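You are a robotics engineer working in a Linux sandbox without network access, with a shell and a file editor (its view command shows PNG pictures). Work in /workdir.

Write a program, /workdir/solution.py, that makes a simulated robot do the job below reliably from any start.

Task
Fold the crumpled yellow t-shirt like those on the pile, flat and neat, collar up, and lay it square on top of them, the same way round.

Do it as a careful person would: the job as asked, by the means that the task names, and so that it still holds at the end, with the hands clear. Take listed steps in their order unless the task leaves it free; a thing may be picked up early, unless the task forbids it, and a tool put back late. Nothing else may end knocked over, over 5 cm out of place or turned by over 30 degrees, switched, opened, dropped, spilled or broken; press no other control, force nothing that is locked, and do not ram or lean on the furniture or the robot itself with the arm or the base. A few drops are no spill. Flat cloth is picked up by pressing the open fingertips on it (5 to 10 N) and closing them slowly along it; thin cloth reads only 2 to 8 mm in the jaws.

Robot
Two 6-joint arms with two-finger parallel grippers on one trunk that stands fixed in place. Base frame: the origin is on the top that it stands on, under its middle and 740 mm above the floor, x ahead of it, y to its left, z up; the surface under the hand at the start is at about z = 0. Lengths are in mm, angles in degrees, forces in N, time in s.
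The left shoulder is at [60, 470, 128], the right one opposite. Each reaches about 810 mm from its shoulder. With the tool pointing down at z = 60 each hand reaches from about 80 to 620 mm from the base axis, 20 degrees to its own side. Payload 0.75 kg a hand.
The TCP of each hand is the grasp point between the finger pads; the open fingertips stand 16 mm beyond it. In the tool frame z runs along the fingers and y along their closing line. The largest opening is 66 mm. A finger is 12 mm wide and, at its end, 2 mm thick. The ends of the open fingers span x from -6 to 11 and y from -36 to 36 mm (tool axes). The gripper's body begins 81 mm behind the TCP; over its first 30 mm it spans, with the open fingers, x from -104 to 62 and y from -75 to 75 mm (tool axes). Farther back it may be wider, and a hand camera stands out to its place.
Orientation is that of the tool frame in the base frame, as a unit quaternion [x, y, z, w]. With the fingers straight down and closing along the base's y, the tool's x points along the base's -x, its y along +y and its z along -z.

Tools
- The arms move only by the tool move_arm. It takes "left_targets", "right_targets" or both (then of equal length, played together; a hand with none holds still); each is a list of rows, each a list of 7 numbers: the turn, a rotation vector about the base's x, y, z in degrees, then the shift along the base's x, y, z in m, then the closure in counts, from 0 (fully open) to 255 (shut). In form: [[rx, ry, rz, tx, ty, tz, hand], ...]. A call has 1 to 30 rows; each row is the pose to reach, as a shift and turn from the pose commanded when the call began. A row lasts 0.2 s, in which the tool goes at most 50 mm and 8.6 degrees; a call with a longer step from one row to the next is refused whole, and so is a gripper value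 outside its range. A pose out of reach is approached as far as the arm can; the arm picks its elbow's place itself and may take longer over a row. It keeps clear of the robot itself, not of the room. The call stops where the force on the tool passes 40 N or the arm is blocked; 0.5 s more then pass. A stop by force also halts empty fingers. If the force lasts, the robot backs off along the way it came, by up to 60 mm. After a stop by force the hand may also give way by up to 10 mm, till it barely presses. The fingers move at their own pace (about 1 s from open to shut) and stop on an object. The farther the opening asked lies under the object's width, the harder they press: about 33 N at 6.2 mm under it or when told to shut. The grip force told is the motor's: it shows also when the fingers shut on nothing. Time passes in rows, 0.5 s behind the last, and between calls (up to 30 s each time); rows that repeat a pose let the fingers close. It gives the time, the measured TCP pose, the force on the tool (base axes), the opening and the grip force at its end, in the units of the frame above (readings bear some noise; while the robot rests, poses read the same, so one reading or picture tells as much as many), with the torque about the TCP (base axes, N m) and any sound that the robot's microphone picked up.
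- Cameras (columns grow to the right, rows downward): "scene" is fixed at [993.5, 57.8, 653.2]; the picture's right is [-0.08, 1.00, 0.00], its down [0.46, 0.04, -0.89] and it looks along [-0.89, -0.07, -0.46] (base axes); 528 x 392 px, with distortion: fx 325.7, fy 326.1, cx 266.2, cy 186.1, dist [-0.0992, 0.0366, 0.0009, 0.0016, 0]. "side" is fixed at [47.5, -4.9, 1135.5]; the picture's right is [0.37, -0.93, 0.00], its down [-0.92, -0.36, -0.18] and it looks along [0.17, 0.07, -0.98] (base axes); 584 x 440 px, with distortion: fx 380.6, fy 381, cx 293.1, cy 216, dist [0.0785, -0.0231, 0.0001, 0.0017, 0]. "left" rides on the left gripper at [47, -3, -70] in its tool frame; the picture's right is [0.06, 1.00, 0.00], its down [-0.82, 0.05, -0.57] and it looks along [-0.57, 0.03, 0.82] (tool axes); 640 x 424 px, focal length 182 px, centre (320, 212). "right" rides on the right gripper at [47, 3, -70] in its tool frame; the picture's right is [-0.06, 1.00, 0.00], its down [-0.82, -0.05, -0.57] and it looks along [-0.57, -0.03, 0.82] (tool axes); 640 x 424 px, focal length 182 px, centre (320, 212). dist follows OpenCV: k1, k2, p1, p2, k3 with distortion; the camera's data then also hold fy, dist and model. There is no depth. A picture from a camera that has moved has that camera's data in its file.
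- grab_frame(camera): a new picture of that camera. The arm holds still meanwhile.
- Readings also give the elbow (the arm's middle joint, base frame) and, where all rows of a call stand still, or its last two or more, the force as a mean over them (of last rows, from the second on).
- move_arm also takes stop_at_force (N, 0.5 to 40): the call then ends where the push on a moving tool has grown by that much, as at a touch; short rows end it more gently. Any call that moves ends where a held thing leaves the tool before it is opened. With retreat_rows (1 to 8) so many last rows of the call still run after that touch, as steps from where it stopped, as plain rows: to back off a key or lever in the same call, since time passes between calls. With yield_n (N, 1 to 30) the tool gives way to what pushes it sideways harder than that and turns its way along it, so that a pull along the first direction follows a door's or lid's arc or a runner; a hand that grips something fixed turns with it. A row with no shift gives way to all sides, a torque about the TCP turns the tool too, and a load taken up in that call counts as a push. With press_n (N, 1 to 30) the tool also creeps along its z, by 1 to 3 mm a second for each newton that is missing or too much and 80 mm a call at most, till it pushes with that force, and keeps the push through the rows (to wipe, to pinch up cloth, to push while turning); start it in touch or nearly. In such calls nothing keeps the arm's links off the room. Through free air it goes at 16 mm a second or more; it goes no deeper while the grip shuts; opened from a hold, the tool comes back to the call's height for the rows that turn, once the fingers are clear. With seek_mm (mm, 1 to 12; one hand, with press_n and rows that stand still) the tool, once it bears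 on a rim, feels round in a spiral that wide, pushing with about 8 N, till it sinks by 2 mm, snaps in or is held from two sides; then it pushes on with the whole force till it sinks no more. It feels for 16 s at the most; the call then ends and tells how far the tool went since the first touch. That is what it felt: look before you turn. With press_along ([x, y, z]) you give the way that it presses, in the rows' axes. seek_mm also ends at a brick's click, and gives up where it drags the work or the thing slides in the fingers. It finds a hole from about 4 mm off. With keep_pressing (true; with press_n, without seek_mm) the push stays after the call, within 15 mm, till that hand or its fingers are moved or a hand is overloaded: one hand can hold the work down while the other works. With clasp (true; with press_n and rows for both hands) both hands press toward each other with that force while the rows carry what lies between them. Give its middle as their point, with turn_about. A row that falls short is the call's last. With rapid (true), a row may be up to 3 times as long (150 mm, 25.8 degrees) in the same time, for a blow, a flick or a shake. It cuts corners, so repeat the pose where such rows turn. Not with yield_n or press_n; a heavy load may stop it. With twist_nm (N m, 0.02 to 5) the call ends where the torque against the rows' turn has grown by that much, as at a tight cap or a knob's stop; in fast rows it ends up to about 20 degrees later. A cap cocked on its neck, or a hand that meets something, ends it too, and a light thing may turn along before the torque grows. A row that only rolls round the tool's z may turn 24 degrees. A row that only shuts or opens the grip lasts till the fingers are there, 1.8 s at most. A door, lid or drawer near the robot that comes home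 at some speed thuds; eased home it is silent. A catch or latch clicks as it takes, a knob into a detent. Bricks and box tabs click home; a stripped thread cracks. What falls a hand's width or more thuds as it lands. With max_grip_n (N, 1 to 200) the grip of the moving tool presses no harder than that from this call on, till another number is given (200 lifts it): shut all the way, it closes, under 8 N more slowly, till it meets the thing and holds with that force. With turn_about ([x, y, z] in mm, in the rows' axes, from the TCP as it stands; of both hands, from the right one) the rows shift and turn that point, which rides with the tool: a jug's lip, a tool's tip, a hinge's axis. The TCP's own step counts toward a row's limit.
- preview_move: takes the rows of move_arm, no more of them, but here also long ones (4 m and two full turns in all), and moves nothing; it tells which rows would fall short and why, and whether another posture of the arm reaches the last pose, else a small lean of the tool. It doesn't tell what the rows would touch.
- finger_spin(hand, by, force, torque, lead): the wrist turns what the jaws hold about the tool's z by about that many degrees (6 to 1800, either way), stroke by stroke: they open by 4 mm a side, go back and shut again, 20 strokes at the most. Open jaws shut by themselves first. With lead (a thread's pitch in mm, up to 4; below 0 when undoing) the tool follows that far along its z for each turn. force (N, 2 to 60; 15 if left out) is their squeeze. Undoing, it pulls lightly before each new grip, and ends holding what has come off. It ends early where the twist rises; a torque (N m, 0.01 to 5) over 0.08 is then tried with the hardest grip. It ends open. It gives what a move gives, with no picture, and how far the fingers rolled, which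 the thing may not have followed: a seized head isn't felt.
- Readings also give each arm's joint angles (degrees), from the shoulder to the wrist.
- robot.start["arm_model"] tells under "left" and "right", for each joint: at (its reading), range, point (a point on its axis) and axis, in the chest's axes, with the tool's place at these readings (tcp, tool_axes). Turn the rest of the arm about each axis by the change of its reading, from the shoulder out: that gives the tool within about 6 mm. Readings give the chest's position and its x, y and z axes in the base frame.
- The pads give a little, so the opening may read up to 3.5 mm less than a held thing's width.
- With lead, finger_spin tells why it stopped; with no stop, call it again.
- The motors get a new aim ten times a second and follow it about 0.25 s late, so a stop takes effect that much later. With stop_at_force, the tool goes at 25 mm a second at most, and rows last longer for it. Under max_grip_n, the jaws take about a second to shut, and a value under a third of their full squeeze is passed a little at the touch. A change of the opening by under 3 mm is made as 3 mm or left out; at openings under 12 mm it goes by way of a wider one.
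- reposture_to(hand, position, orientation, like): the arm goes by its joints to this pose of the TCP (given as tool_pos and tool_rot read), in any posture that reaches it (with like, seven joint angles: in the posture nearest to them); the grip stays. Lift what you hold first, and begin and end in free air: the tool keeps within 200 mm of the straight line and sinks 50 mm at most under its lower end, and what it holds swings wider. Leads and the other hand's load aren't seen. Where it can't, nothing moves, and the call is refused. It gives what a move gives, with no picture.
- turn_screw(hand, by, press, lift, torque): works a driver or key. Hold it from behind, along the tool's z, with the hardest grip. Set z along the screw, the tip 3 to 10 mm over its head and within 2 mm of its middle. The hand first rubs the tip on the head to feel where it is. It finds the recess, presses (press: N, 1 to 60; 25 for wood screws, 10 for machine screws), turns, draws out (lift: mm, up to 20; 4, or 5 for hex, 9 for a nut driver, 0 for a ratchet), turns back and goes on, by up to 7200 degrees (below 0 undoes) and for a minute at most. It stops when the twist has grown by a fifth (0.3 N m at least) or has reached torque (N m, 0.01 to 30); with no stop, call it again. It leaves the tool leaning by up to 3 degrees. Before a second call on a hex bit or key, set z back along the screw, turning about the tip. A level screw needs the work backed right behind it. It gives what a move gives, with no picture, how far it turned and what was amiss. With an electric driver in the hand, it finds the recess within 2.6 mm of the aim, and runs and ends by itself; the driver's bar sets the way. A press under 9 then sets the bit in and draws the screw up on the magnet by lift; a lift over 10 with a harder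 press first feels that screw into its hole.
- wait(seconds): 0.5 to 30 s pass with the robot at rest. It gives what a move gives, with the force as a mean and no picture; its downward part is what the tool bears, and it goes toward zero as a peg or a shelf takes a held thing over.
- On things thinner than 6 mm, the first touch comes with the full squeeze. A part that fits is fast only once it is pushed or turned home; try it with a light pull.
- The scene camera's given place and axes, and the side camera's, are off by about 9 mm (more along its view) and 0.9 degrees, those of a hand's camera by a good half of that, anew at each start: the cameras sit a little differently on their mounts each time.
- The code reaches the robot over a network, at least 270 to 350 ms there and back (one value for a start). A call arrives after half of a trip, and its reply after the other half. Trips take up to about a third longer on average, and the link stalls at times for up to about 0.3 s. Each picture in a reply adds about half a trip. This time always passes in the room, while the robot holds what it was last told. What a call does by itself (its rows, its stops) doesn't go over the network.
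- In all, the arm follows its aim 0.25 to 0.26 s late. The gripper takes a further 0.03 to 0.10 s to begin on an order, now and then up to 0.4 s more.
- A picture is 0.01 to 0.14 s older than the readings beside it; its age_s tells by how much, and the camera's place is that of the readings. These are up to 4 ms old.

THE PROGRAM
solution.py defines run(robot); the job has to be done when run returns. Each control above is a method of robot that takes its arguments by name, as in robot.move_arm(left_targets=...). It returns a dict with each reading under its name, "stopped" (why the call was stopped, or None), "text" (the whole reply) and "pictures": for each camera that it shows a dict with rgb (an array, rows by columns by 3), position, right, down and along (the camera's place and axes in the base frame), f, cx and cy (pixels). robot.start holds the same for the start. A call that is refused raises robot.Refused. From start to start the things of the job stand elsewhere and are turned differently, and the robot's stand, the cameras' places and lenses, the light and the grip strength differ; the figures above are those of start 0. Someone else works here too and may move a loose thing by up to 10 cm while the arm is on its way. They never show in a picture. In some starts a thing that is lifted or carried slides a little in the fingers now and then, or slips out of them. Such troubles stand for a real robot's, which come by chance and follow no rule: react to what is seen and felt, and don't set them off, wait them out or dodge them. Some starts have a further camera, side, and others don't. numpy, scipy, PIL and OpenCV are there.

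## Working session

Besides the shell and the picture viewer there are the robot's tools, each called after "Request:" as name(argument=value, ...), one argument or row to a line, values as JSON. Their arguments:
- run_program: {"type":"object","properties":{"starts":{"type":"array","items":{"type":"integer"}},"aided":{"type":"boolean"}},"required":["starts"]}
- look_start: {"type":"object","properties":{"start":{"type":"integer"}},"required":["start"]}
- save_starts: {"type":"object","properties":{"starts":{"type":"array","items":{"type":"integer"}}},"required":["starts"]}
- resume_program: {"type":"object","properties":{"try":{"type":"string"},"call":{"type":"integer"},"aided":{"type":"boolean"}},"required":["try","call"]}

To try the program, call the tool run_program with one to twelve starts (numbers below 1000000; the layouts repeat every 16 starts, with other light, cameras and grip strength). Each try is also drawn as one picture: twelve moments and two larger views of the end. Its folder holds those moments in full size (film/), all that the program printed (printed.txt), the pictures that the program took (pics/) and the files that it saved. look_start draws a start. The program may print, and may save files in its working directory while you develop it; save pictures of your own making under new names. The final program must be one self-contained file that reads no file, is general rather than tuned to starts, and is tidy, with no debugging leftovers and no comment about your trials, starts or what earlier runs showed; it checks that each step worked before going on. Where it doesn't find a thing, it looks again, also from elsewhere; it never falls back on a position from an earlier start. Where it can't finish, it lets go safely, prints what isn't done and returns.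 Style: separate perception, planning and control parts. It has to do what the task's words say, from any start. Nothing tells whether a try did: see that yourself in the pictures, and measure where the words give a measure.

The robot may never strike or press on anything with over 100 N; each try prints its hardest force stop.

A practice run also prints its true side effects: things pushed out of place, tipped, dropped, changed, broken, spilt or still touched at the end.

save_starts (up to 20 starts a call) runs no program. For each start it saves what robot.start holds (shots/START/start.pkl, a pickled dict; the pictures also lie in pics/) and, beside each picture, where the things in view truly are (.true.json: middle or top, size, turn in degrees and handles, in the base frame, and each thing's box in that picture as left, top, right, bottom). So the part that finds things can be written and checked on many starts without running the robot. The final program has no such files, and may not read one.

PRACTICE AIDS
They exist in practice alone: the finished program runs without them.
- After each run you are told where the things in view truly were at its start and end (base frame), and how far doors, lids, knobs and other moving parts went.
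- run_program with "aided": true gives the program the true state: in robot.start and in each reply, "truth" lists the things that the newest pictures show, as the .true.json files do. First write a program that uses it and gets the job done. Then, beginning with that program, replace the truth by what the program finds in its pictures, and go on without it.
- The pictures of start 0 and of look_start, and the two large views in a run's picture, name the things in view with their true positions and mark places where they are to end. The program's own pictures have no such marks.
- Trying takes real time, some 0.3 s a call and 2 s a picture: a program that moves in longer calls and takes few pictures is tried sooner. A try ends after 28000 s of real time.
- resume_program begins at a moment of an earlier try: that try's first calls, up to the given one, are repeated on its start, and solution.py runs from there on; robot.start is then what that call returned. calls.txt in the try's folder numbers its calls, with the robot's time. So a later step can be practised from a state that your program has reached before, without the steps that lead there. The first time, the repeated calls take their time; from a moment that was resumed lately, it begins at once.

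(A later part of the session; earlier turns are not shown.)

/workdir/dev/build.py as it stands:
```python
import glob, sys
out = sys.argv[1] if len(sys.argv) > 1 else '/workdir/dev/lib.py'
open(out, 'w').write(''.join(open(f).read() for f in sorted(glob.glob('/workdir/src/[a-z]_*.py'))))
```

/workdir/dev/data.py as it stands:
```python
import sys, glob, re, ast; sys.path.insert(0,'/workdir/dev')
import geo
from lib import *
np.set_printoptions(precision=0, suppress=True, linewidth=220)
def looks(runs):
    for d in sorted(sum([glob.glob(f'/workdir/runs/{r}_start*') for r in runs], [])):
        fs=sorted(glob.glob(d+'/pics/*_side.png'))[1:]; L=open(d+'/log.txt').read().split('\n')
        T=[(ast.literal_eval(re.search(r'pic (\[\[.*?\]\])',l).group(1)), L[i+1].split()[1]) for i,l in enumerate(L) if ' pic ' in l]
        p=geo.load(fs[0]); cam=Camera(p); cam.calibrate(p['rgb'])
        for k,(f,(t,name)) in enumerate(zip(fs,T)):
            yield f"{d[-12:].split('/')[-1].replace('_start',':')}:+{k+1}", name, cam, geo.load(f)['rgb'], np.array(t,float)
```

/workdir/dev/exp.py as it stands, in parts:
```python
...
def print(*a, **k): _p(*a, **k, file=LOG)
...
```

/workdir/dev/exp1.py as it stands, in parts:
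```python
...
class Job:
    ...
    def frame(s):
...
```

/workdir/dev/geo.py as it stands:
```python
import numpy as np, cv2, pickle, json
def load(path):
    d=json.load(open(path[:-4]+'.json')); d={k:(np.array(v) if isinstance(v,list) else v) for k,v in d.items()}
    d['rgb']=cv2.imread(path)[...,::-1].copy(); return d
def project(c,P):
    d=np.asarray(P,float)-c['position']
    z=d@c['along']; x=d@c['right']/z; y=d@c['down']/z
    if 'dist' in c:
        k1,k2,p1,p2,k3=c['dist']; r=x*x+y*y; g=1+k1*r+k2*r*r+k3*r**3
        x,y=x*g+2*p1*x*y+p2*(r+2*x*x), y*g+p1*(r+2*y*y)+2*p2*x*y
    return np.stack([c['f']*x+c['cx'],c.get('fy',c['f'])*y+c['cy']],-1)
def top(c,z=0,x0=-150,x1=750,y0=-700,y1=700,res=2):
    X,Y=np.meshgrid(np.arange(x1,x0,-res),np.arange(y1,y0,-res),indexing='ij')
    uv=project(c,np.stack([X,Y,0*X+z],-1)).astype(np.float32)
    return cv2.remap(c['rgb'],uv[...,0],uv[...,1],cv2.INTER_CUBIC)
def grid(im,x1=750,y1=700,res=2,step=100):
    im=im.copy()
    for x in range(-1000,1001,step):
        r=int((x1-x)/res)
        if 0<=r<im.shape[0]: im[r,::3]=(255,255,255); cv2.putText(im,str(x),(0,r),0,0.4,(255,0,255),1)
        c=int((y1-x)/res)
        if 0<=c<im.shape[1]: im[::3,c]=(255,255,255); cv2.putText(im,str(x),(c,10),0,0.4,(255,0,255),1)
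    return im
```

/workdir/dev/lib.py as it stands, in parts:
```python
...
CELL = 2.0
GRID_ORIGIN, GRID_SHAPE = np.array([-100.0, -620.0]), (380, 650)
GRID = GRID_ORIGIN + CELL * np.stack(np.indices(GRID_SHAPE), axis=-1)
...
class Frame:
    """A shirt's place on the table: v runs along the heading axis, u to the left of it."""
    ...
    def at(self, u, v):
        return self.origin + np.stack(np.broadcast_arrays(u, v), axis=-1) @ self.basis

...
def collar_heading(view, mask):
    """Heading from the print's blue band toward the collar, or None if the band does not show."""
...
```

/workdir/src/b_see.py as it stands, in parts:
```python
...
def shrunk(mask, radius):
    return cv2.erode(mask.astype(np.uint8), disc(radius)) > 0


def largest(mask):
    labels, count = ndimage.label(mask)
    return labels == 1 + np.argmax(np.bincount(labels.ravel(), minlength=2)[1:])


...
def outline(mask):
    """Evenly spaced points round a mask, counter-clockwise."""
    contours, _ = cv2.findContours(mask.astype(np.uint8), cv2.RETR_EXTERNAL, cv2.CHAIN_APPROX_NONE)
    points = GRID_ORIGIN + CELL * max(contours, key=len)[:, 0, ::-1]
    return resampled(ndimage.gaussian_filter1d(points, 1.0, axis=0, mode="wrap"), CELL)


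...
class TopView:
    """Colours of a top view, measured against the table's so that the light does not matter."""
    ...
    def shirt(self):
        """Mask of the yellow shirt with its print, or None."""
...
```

View /workdir/view/a.png

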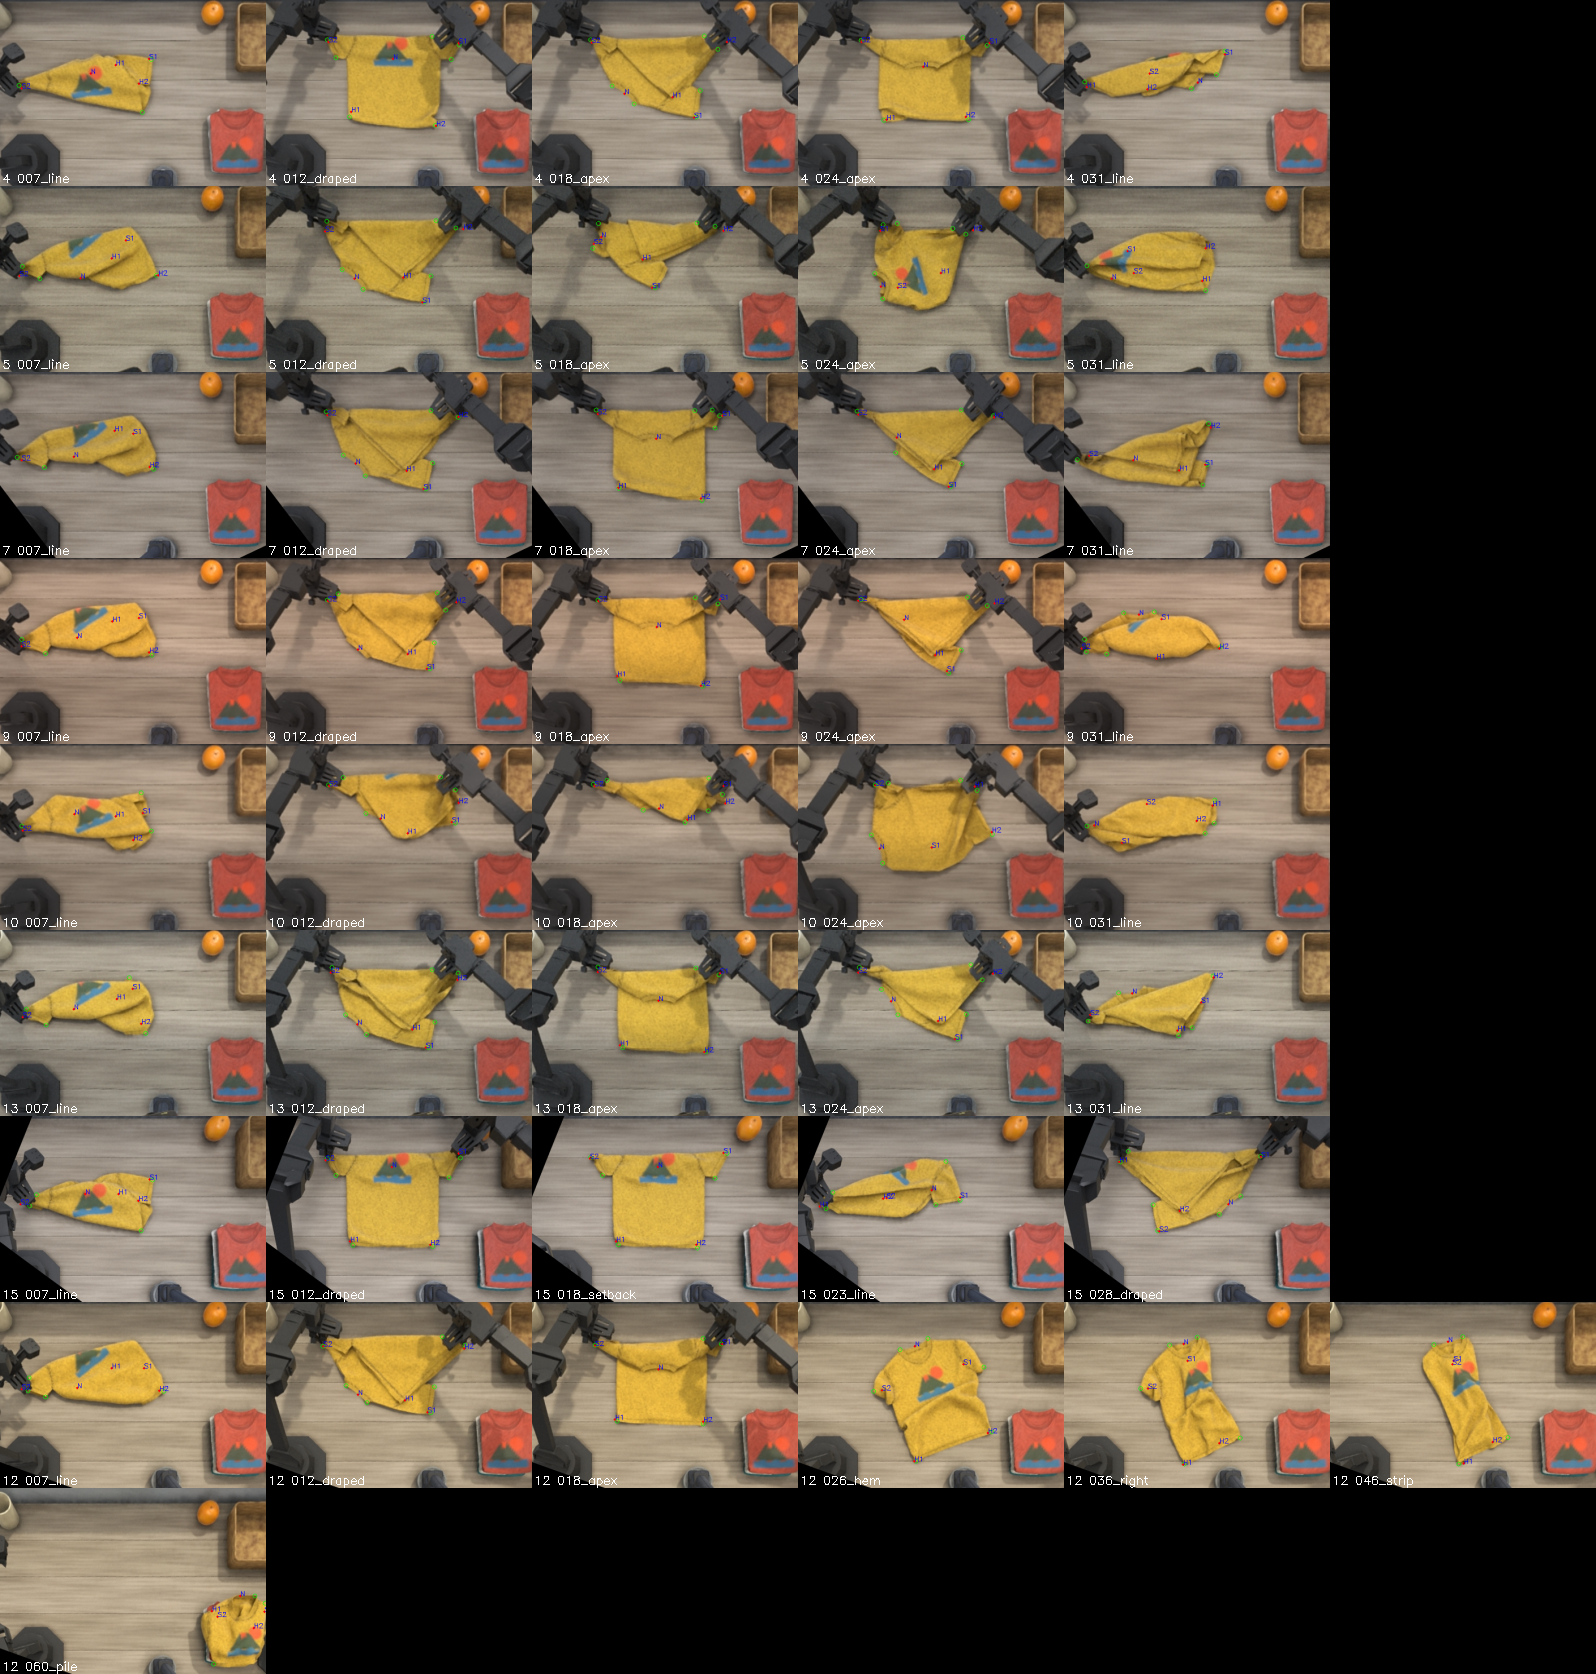

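```bash
cd /workdir; for s in 6 8 11 12 14; do echo == $s; grep -E "VARIANT|FLAT|EDGE|STRIP|ACT tuck|laid|ACT half" runs/009_start$s/log.txt | sed 's/array//g' | cut -c1-230; grep PINCH runs/009_start$s/log.txt | tail -6; done; grep -E "^  #" runs/009_start12/log.txt | cut -c1-60 | awk '{print $1,$2}' | tr '\n' ' '
```

```text
== 6
VARIANT leanin 0 over 12 tw 22 inset 28 hw 32 ontable False
FLAT [127.  31.] 16 W [-155.  152.] L 391.0 u -200.0 195.0 print 18.56804979499945
ACT tuck -1 88 0.9710251743690808 374.6072468649667
  laid (([-93., 357.]), ([-2.,  7., -3.]), ([16., -2.]), 2.1) (([-102.,   16.]), ([-1., -2., -6.]), ([0., 0.]), 1.8)
EDGE [-96. -87. -79. -65. -75. -75. -84. -90.] [141. 137. 133. 135. 164. 180. 179. 124.]
ACT tuck 1 88 -24.84446626576221 353.8198316617415
  laid (([100., 331.]), ([-4., -1., -5.]), ([0., 0.]), 3.6) (([ 93., -10.]), ([ 1., -7., -5.]), ([-23.,  11.]), 1.8)
STRIP [110.  22.] 20 [([-86., 106.]), ([-84.,  78.]), ([-71.,  76.]), ([-88.,  97.]), ([-97.,  98.])] 409.0
ACT half 189.0 [-71.  75.]
PINCH left [493.  46.] dev -7 lean [16.  3.] width 22 held 2.4 at [494.  47.   4.]
PINCH right [167. -49.] dev 5 lean [0. 0.] width 22 held 1.8 at [167. -54.   2.]
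PINCH left [420. 220.] dev -4 lean [0. 0.] width 22 held 3.3 at [417. 221.   1.]
PINCH right [ 91. 117.] dev -32 lean [-23.   6.] width 22 held 1.8 at [ 91. 117.   1.]
PINCH left [272. 130.] dev 0 lean [ 12. -34.] width 32 held 0.0 at [271. 132.   9.]
PINCH right [303.  45.] dev -3 lean [-10.  34.] width 32 held 2.7 at [302.  40.  -1.]
== 8
VARIANT leanin 0 over 2 tw 30 inset 14 hw 32 ontable False
FLAT [127.  29.] 20 W [-145.  151.] L 390.0 u -202.0 207.0 print 26.269195131230525
ACT tuck -1 88 3.406357802375571 366.87245620707455
  laid (([-86., 348.]), ([-2.,  4., -2.]), ([8., 2.]), 4.2) (([-88.,  16.]), ([-4.,  1., -2.]), ([0., 0.]), 3.4)
EDGE [-89. -78. -58. -44. -54. -69. -80. -89.] [136. 148. 151. 153. 169. 199. 195. 139.]
ACT tuck 1 88 -33.2172768102644 354.1034278566997
  laid (([ 90., 333.]), ([-3., -1., -4.]), ([0., 0.]), 3.8) (([ 87., -13.]), ([ 4., -1.,  3.]), ([-23.,   8.]), 3.8)
STRIP [96. 32.] 20 [([-103.,  105.]), ([-94.,  85.]), ([-77.,  81.]), ([-90.,  99.]), ([-100.,  103.])] 415.0
ACT half 195.0 [-77.  81.]
PINCH left [485.  65.] dev -3 lean [8. 2.] width 30 held 4.2 at [483.  63.   5.]
PINCH right [175. -47.] dev 1 lean [0. 0.] width 30 held 3.4 at [175. -50.   5.]
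PINCH left [408. 243.] dev -4 lean [0. 0.] width 30 held 3.8 at [405. 245.   3.]
PINCH right [ 74. 128.] dev -38 lean [-23.   8.] width 30 held 3.8 at [ 76. 129.  10.]
PINCH left [256. 161.] dev 1 lean [  8. -22.] width 32 held 0.0 at [254. 167.   8.]
PINCH right [300.  40.] dev -3 lean [-8. 27.] width 32 held 3.0 at [302.  38.  11.]
== 11
VARIANT leanin 25 over 12 tw 30 inset 14 hw 44 ontable True
FLAT [128.  26.] 20 W [-150.  147.] L 380.0 u -182.0 191.0 print 27.284467533145335
ACT tuck -1 88 -1.5181266514479625 359.40503890993665
  laid (([-93., 342.]), ([-2.,  7., -4.]), ([14.,  6.]), 3.8) (([-97.,  12.]), ([-3.,  2., -1.]), ([-8., 24.]), 1.9)
EDGE [-103.  -99.  -92.  -87.  -86.  -77.  -91. -100.] [136. 135. 145. 147. 163. 177. 177. 125.]
ACT tuck 1 88 -16.698103539855843 359.4464952058787
  laid (([ 97., 338.]), ([-2., -4., -1.]), ([  9., -23.]), 3.8) (([95., -2.]), ([ 1., -5., -2.]), ([4., 2.]), 1.6)
STRIP [118.  -1.] 25 [([-73., 111.]), ([-76.,  80.]), ([-80.,  65.]), ([-82.,  92.]), ([-89.,  96.])] 405.0
ACT half 185.0 [-78.  68.]
  laid (([  54., -108.]), ([1., 1., 2.]), ([ 13., -29.]), 3.0) (([ -68., -111.]), ([ 1., -4., -7.]), ([-10.,  26.]), 5.1)
PINCH left [479.  59.] dev -4 lean [8. 2.] width 30 held 3.8 at [478.  59.   2.]
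PINCH right [172. -52.] dev 1 lean [0. 0.] width 30 held 2.7 at [171. -55.   5.]
PINCH left [416. 226.] dev -2 lean [0. 0.] width 30 held 3.5 at [412. 227.   4.]
PINCH right [ 98. 100.] dev 5 lean [0. 0.] width 30 held 1.6 at [ 97. 101.   6.]
PINCH left [264. 125.] dev 0 lean [ 13. -29.] width 44 held 3.0 at [262. 129.   6.]
PINCH right [313.  18.] dev -4 lean [-10.  26.] width 44 held 5.1 at [313.  17.   6.]
== 12
VARIANT leanin 0 over 2 tw 22 inset 14 hw 44 ontable False
FLAT [127.  32.] 19 W [-154.  147.] L 391.0 u -198.0 199.0 print 21.27885044895097
ACT tuck -1 88 0.01915646950891703 366.5556581760609
  laid (([-87., 349.]), ([-0.,  3., -5.]), ([8., 2.]), 2.6) (([-90.,  15.]), ([-1., -0., -5.]), ([0., 0.]), 1.0)
EDGE [-85. -78. -65. -53. -58. -61. -74. -87.] [145. 147. 150. 148. 144. 181. 184. 148.]
ACT tuck 1 88 -19.053132876256697 362.68573989744147
  laid (([ 87., 342.]), ([-1., -4., -3.]), ([0., 0.]), 3.3) (([84., -3.]), ([ 2., -6.,  0.]), ([-30.,  11.]), 3.6)
STRIP [112.  34.] 21 [([-98., 100.]), ([-88.,  80.]), ([-70.,  79.]), ([-88.,  91.]), ([-96.,  91.])] 407.0
ACT half 187.0 [-73.  79.]
  laid (([  68., -109.]), ([ 0.,  3., -1.]), ([-20., -36.]), 2.6) (([ -63., -110.]), ([ 0., -3.,  6.]), ([-3., 17.]), 3.6)
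PINCH left [485.  65.] dev -3 lean [8. 2.] width 22 held 2.6 at [486.  63.   2.]
PINCH right [171. -45.] dev 2 lean [0. 0.] width 22 held 1.0 at [171. -49.   3.]
PINCH left [416. 249.] dev -3 lean [0. 0.] width 22 held 3.3 at [411. 250.   2.]
PINCH right [ 88. 133.] dev -40 lean [-30.  11.] width 22 held 4.0 at [ 89. 135.   7.]
PINCH left [263. 163.] dev 0 lean [ 10. -26.] width 44 held 2.6 at [260. 167.   6.]
PINCH right [308.  47.] dev -5 lean [-8. 27.] width 44 held 6.6 at [304.  50.   7.]
== 14
VARIANT leanin 0 over 12 tw 22 inset 28 hw 32 ontable False
FLAT [131.  10.] 24 W [-152.  138.] L 395.0 u -198.0 193.0 print 27.909653083527036
ACT tuck -1 88 -4.192232232466774 366.20266586821685
  laid (([-96., 345.]), ([-5.,  2., -4.]), ([12.,  3.]), 2.3) (([-101.,    8.]), ([-3., -2., -6.]), ([0., 0.]), 1.4)
EDGE [ -98.  -94.  -87.  -80.  -67.  -71.  -85. -100.] [146. 137. 147. 154. 176. 184. 185. 149.]
ACT tuck 1 88 -14.071062372560085 368.31842531028036
  laid (([100., 347.]), ([-2., -1., -3.]), ([0., 0.]), 2.5) (([94.,  2.]), ([ 2., -6., -4.]), ([0., 0.]), 0.9)
STRIP [117.  -3.] 26 [([-83., 102.]), ([-87.,  87.]), ([-79.,  72.]), ([-89.,  93.]), ([-102.,   98.])] 408.0
ACT half 188.0 [-80.  68.]
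  laid (([  41., -106.]), ([  4.,   1., -14.]), ([-16., -42.]), 2.5) (([ -53., -108.]), ([ 2., -1.,  6.]), ([-29.,  25.]), 2.1)
PINCH left [485.  68.] dev -1 lean [7. 3.] width 22 held 2.5 at [485.  68.   2.]
PINCH right [177. -66.] dev 2 lean [0. 0.] width 22 held 1.4 at [175. -71.   2.]
PINCH left [411. 238.] dev -5 lean [0. 0.] width 22 held 2.5 at [408. 240.   4.]
PINCH right [95. 90.] dev 1 lean [0. 0.] width 22 held 0.9 at [97. 87.  1.]
PINCH left [268. 116.] dev -8 lean [  9. -27.] width 32 held 2.5 at [265. 120.   6.]
PINCH right [309.  33.] dev 1 lean [-19.  35.] width 32 held 1.8 at [306.  31.   1.]
#1 t=1.4 #2 pic #3 t=4.9 #4 t=11.9 #5 t=15.5 #6 t=20.2 #7 pic #8 t=23.8 #9 t=31.1 #10 t=33.5 #11 t=36.9 #12 pic #13 t=39.0 #14 t=41.2 #15 t=48.0 #16 t=50.8 #17 t=54.1 #18 pic #19 t=56.4 #20 t=58.5 #21 t=66.1 #22 t=69.7 #23 t=74.6 #24 t=76.9 #25 t=79.3 #26 pic #27 t=82.8 #28 t=89.8 #29 t=92.5 #31 t=95.8 #34 t=98.9 #35 t=101.6 #36 pic #37 t=106.1 #38 t=113.0 #39 t=115.5 #41 t=119.0 #44 t=122.1 #45 t=125.8 #46 pic #48 t=130.2 #49 t=137.2 #52 t=142.4 #54 t=146.3 #58 t=149.4 #59 t=153.5 #60 pic 
```

```bash
cd /workdir; cat > dev/tneck.py <<'EOF'
import sys; sys.path.insert(0,'/workdir/dev')
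from data import *
def neckline(u):
    u = np.abs(u); return np.where(u < 50, -12*(1-(u/50)**2), -0.55*(u-50))
def find_neck(frame, mask, reach=45):
    local = frame.local(outline(mask)); local = local[local[:, 1] > local[:, 1].max()-70]
    us = np.arange(-140, 141, 2.); far = np.array([local[np.abs(local[:,0]-u)<1.5,1].max(initial=-999) for u in us])
    best = []
    for middle in range(-reach, reach+1, 2):
        near = (np.abs(us-middle) <= 76); off = us[near]-middle; rest = far[near]-neckline(off)
        for slope in np.arange(-0.24, 0.25, 0.03):
            r = rest-slope*off; level = np.median(r); best.append((np.minimum(np.abs(r-level), 8).mean(), middle, level, slope))
    return min(best)
ims=[]
for name, kind, cam, rgb, T in looks(['009']):
    if kind not in ('hem','right','strip'): continue
    v = TopView(cam, rgb, 4.); m = v.shirt(); fr = Frame((128,24),22)
    c, u, l, k = find_neck(fr, m); s=name.split(':'); L=open(f'/workdir/runs/009_start{s[1]}/log.txt').read().split('\n'); N=[ast.literal_eval(re.search(r'\]\] (\[.*?\])',x).group(1)) for x in L if ' pic ' in x][int(s[2])-1]
    band = GRID[largest(shrunk(v.blue & m, 2))]
    print(name, kind, round(c,1), u, round(l), round(k,2), 'truth', fr.local(np.array(N[:2])), 'band', fr.local(band.mean(0)), round(collar_heading(v,m)))
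    im = cv2.remap(v.rgb, *[((fr.at(*np.meshgrid(np.arange(150,-150,-1.), np.arange(450,290,-1.)))-GRID_ORIGIN)/CELL)[...,i].astype(np.float32) for i in (1,0)], cv2.INTER_CUBIC).clip(0,255).astype(np.uint8)
    for o in range(-76,77,4): im[int(450-(l+neckline(o)+k*o)), int(150-u-o)] = (255,0,0)
    ims.append(im)
ims+=[0*ims[0]]*(-len(ims)%3); cv2.imwrite('view/a.png', np.vstack([np.hstack(ims[i:i+3]) for i in range(0,len(ims),3)])[...,::-1])
EOF
python3 dev/build.py; python3 dev/tneck.py
```

```text
009:11:+4 hem 0.9 13 377 -0.09 truth [  9. 365.] band [ -7. 201.] 27
009:11:+5 right 1.4 -7 383 -0.06 truth [ -8. 371.] band [ -8. 222.] 37
009:11:+6 strip 1.0 11 388 -0.18 truth [ 11. 378.] band [ -8. 224.] 31
009:12:+5 hem 0.9 1 391 0.0 truth [  0. 381.] band [ -8. 202.] 21
009:12:+6 right 1.5 -17 396 0.12 truth [-14. 386.] band [  2. 226.] 21
009:12:+7 strip 2.7 -11 402 0.09 truth [-11. 396.] band [  0. 226.] 33
009:14:+5 hem 0.9 17 387 -0.09 truth [ 14. 378.] band [ -6. 200.] 28
009:14:+6 right 1.1 3 386 0.0 truth [  4. 377.] band [ -2. 213.] 44
009:14:+7 strip 1.6 21 393 -0.12 truth [ 18. 385.] band [ -8. 220.] 30
009:6:+4 hem 1.0 -11 386 -0.03 truth [-14. 375.] band [-47. 218.] 19
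009:6:+5 right 1.4 -39 388 0.06 truth [-34. 375.] band [-41. 220.] 16
009:6:+6 strip 1.9 -15 397 0.0 truth [-18. 389.] band [-25. 220.] 17
009:8:+5 hem 0.5 13 386 -0.06 truth [ 12. 377.] band [ -2. 200.] 26Traceback (most recent call last):
  File "/workdir/dev/tneck.py", line 20, in <module>
    print(name, kind, round(c,1), u, round(l), round(k,2), 'truth', fr.local(np.array(N[:2])), 'band', fr.local(band.mean(0)), round(collar_heading(v,m)))
                                                                                                                               ~~~~~^^^^^^^^^^^^^^^^^^^^^
TypeError: type NoneType doesn't define __round__ method
```

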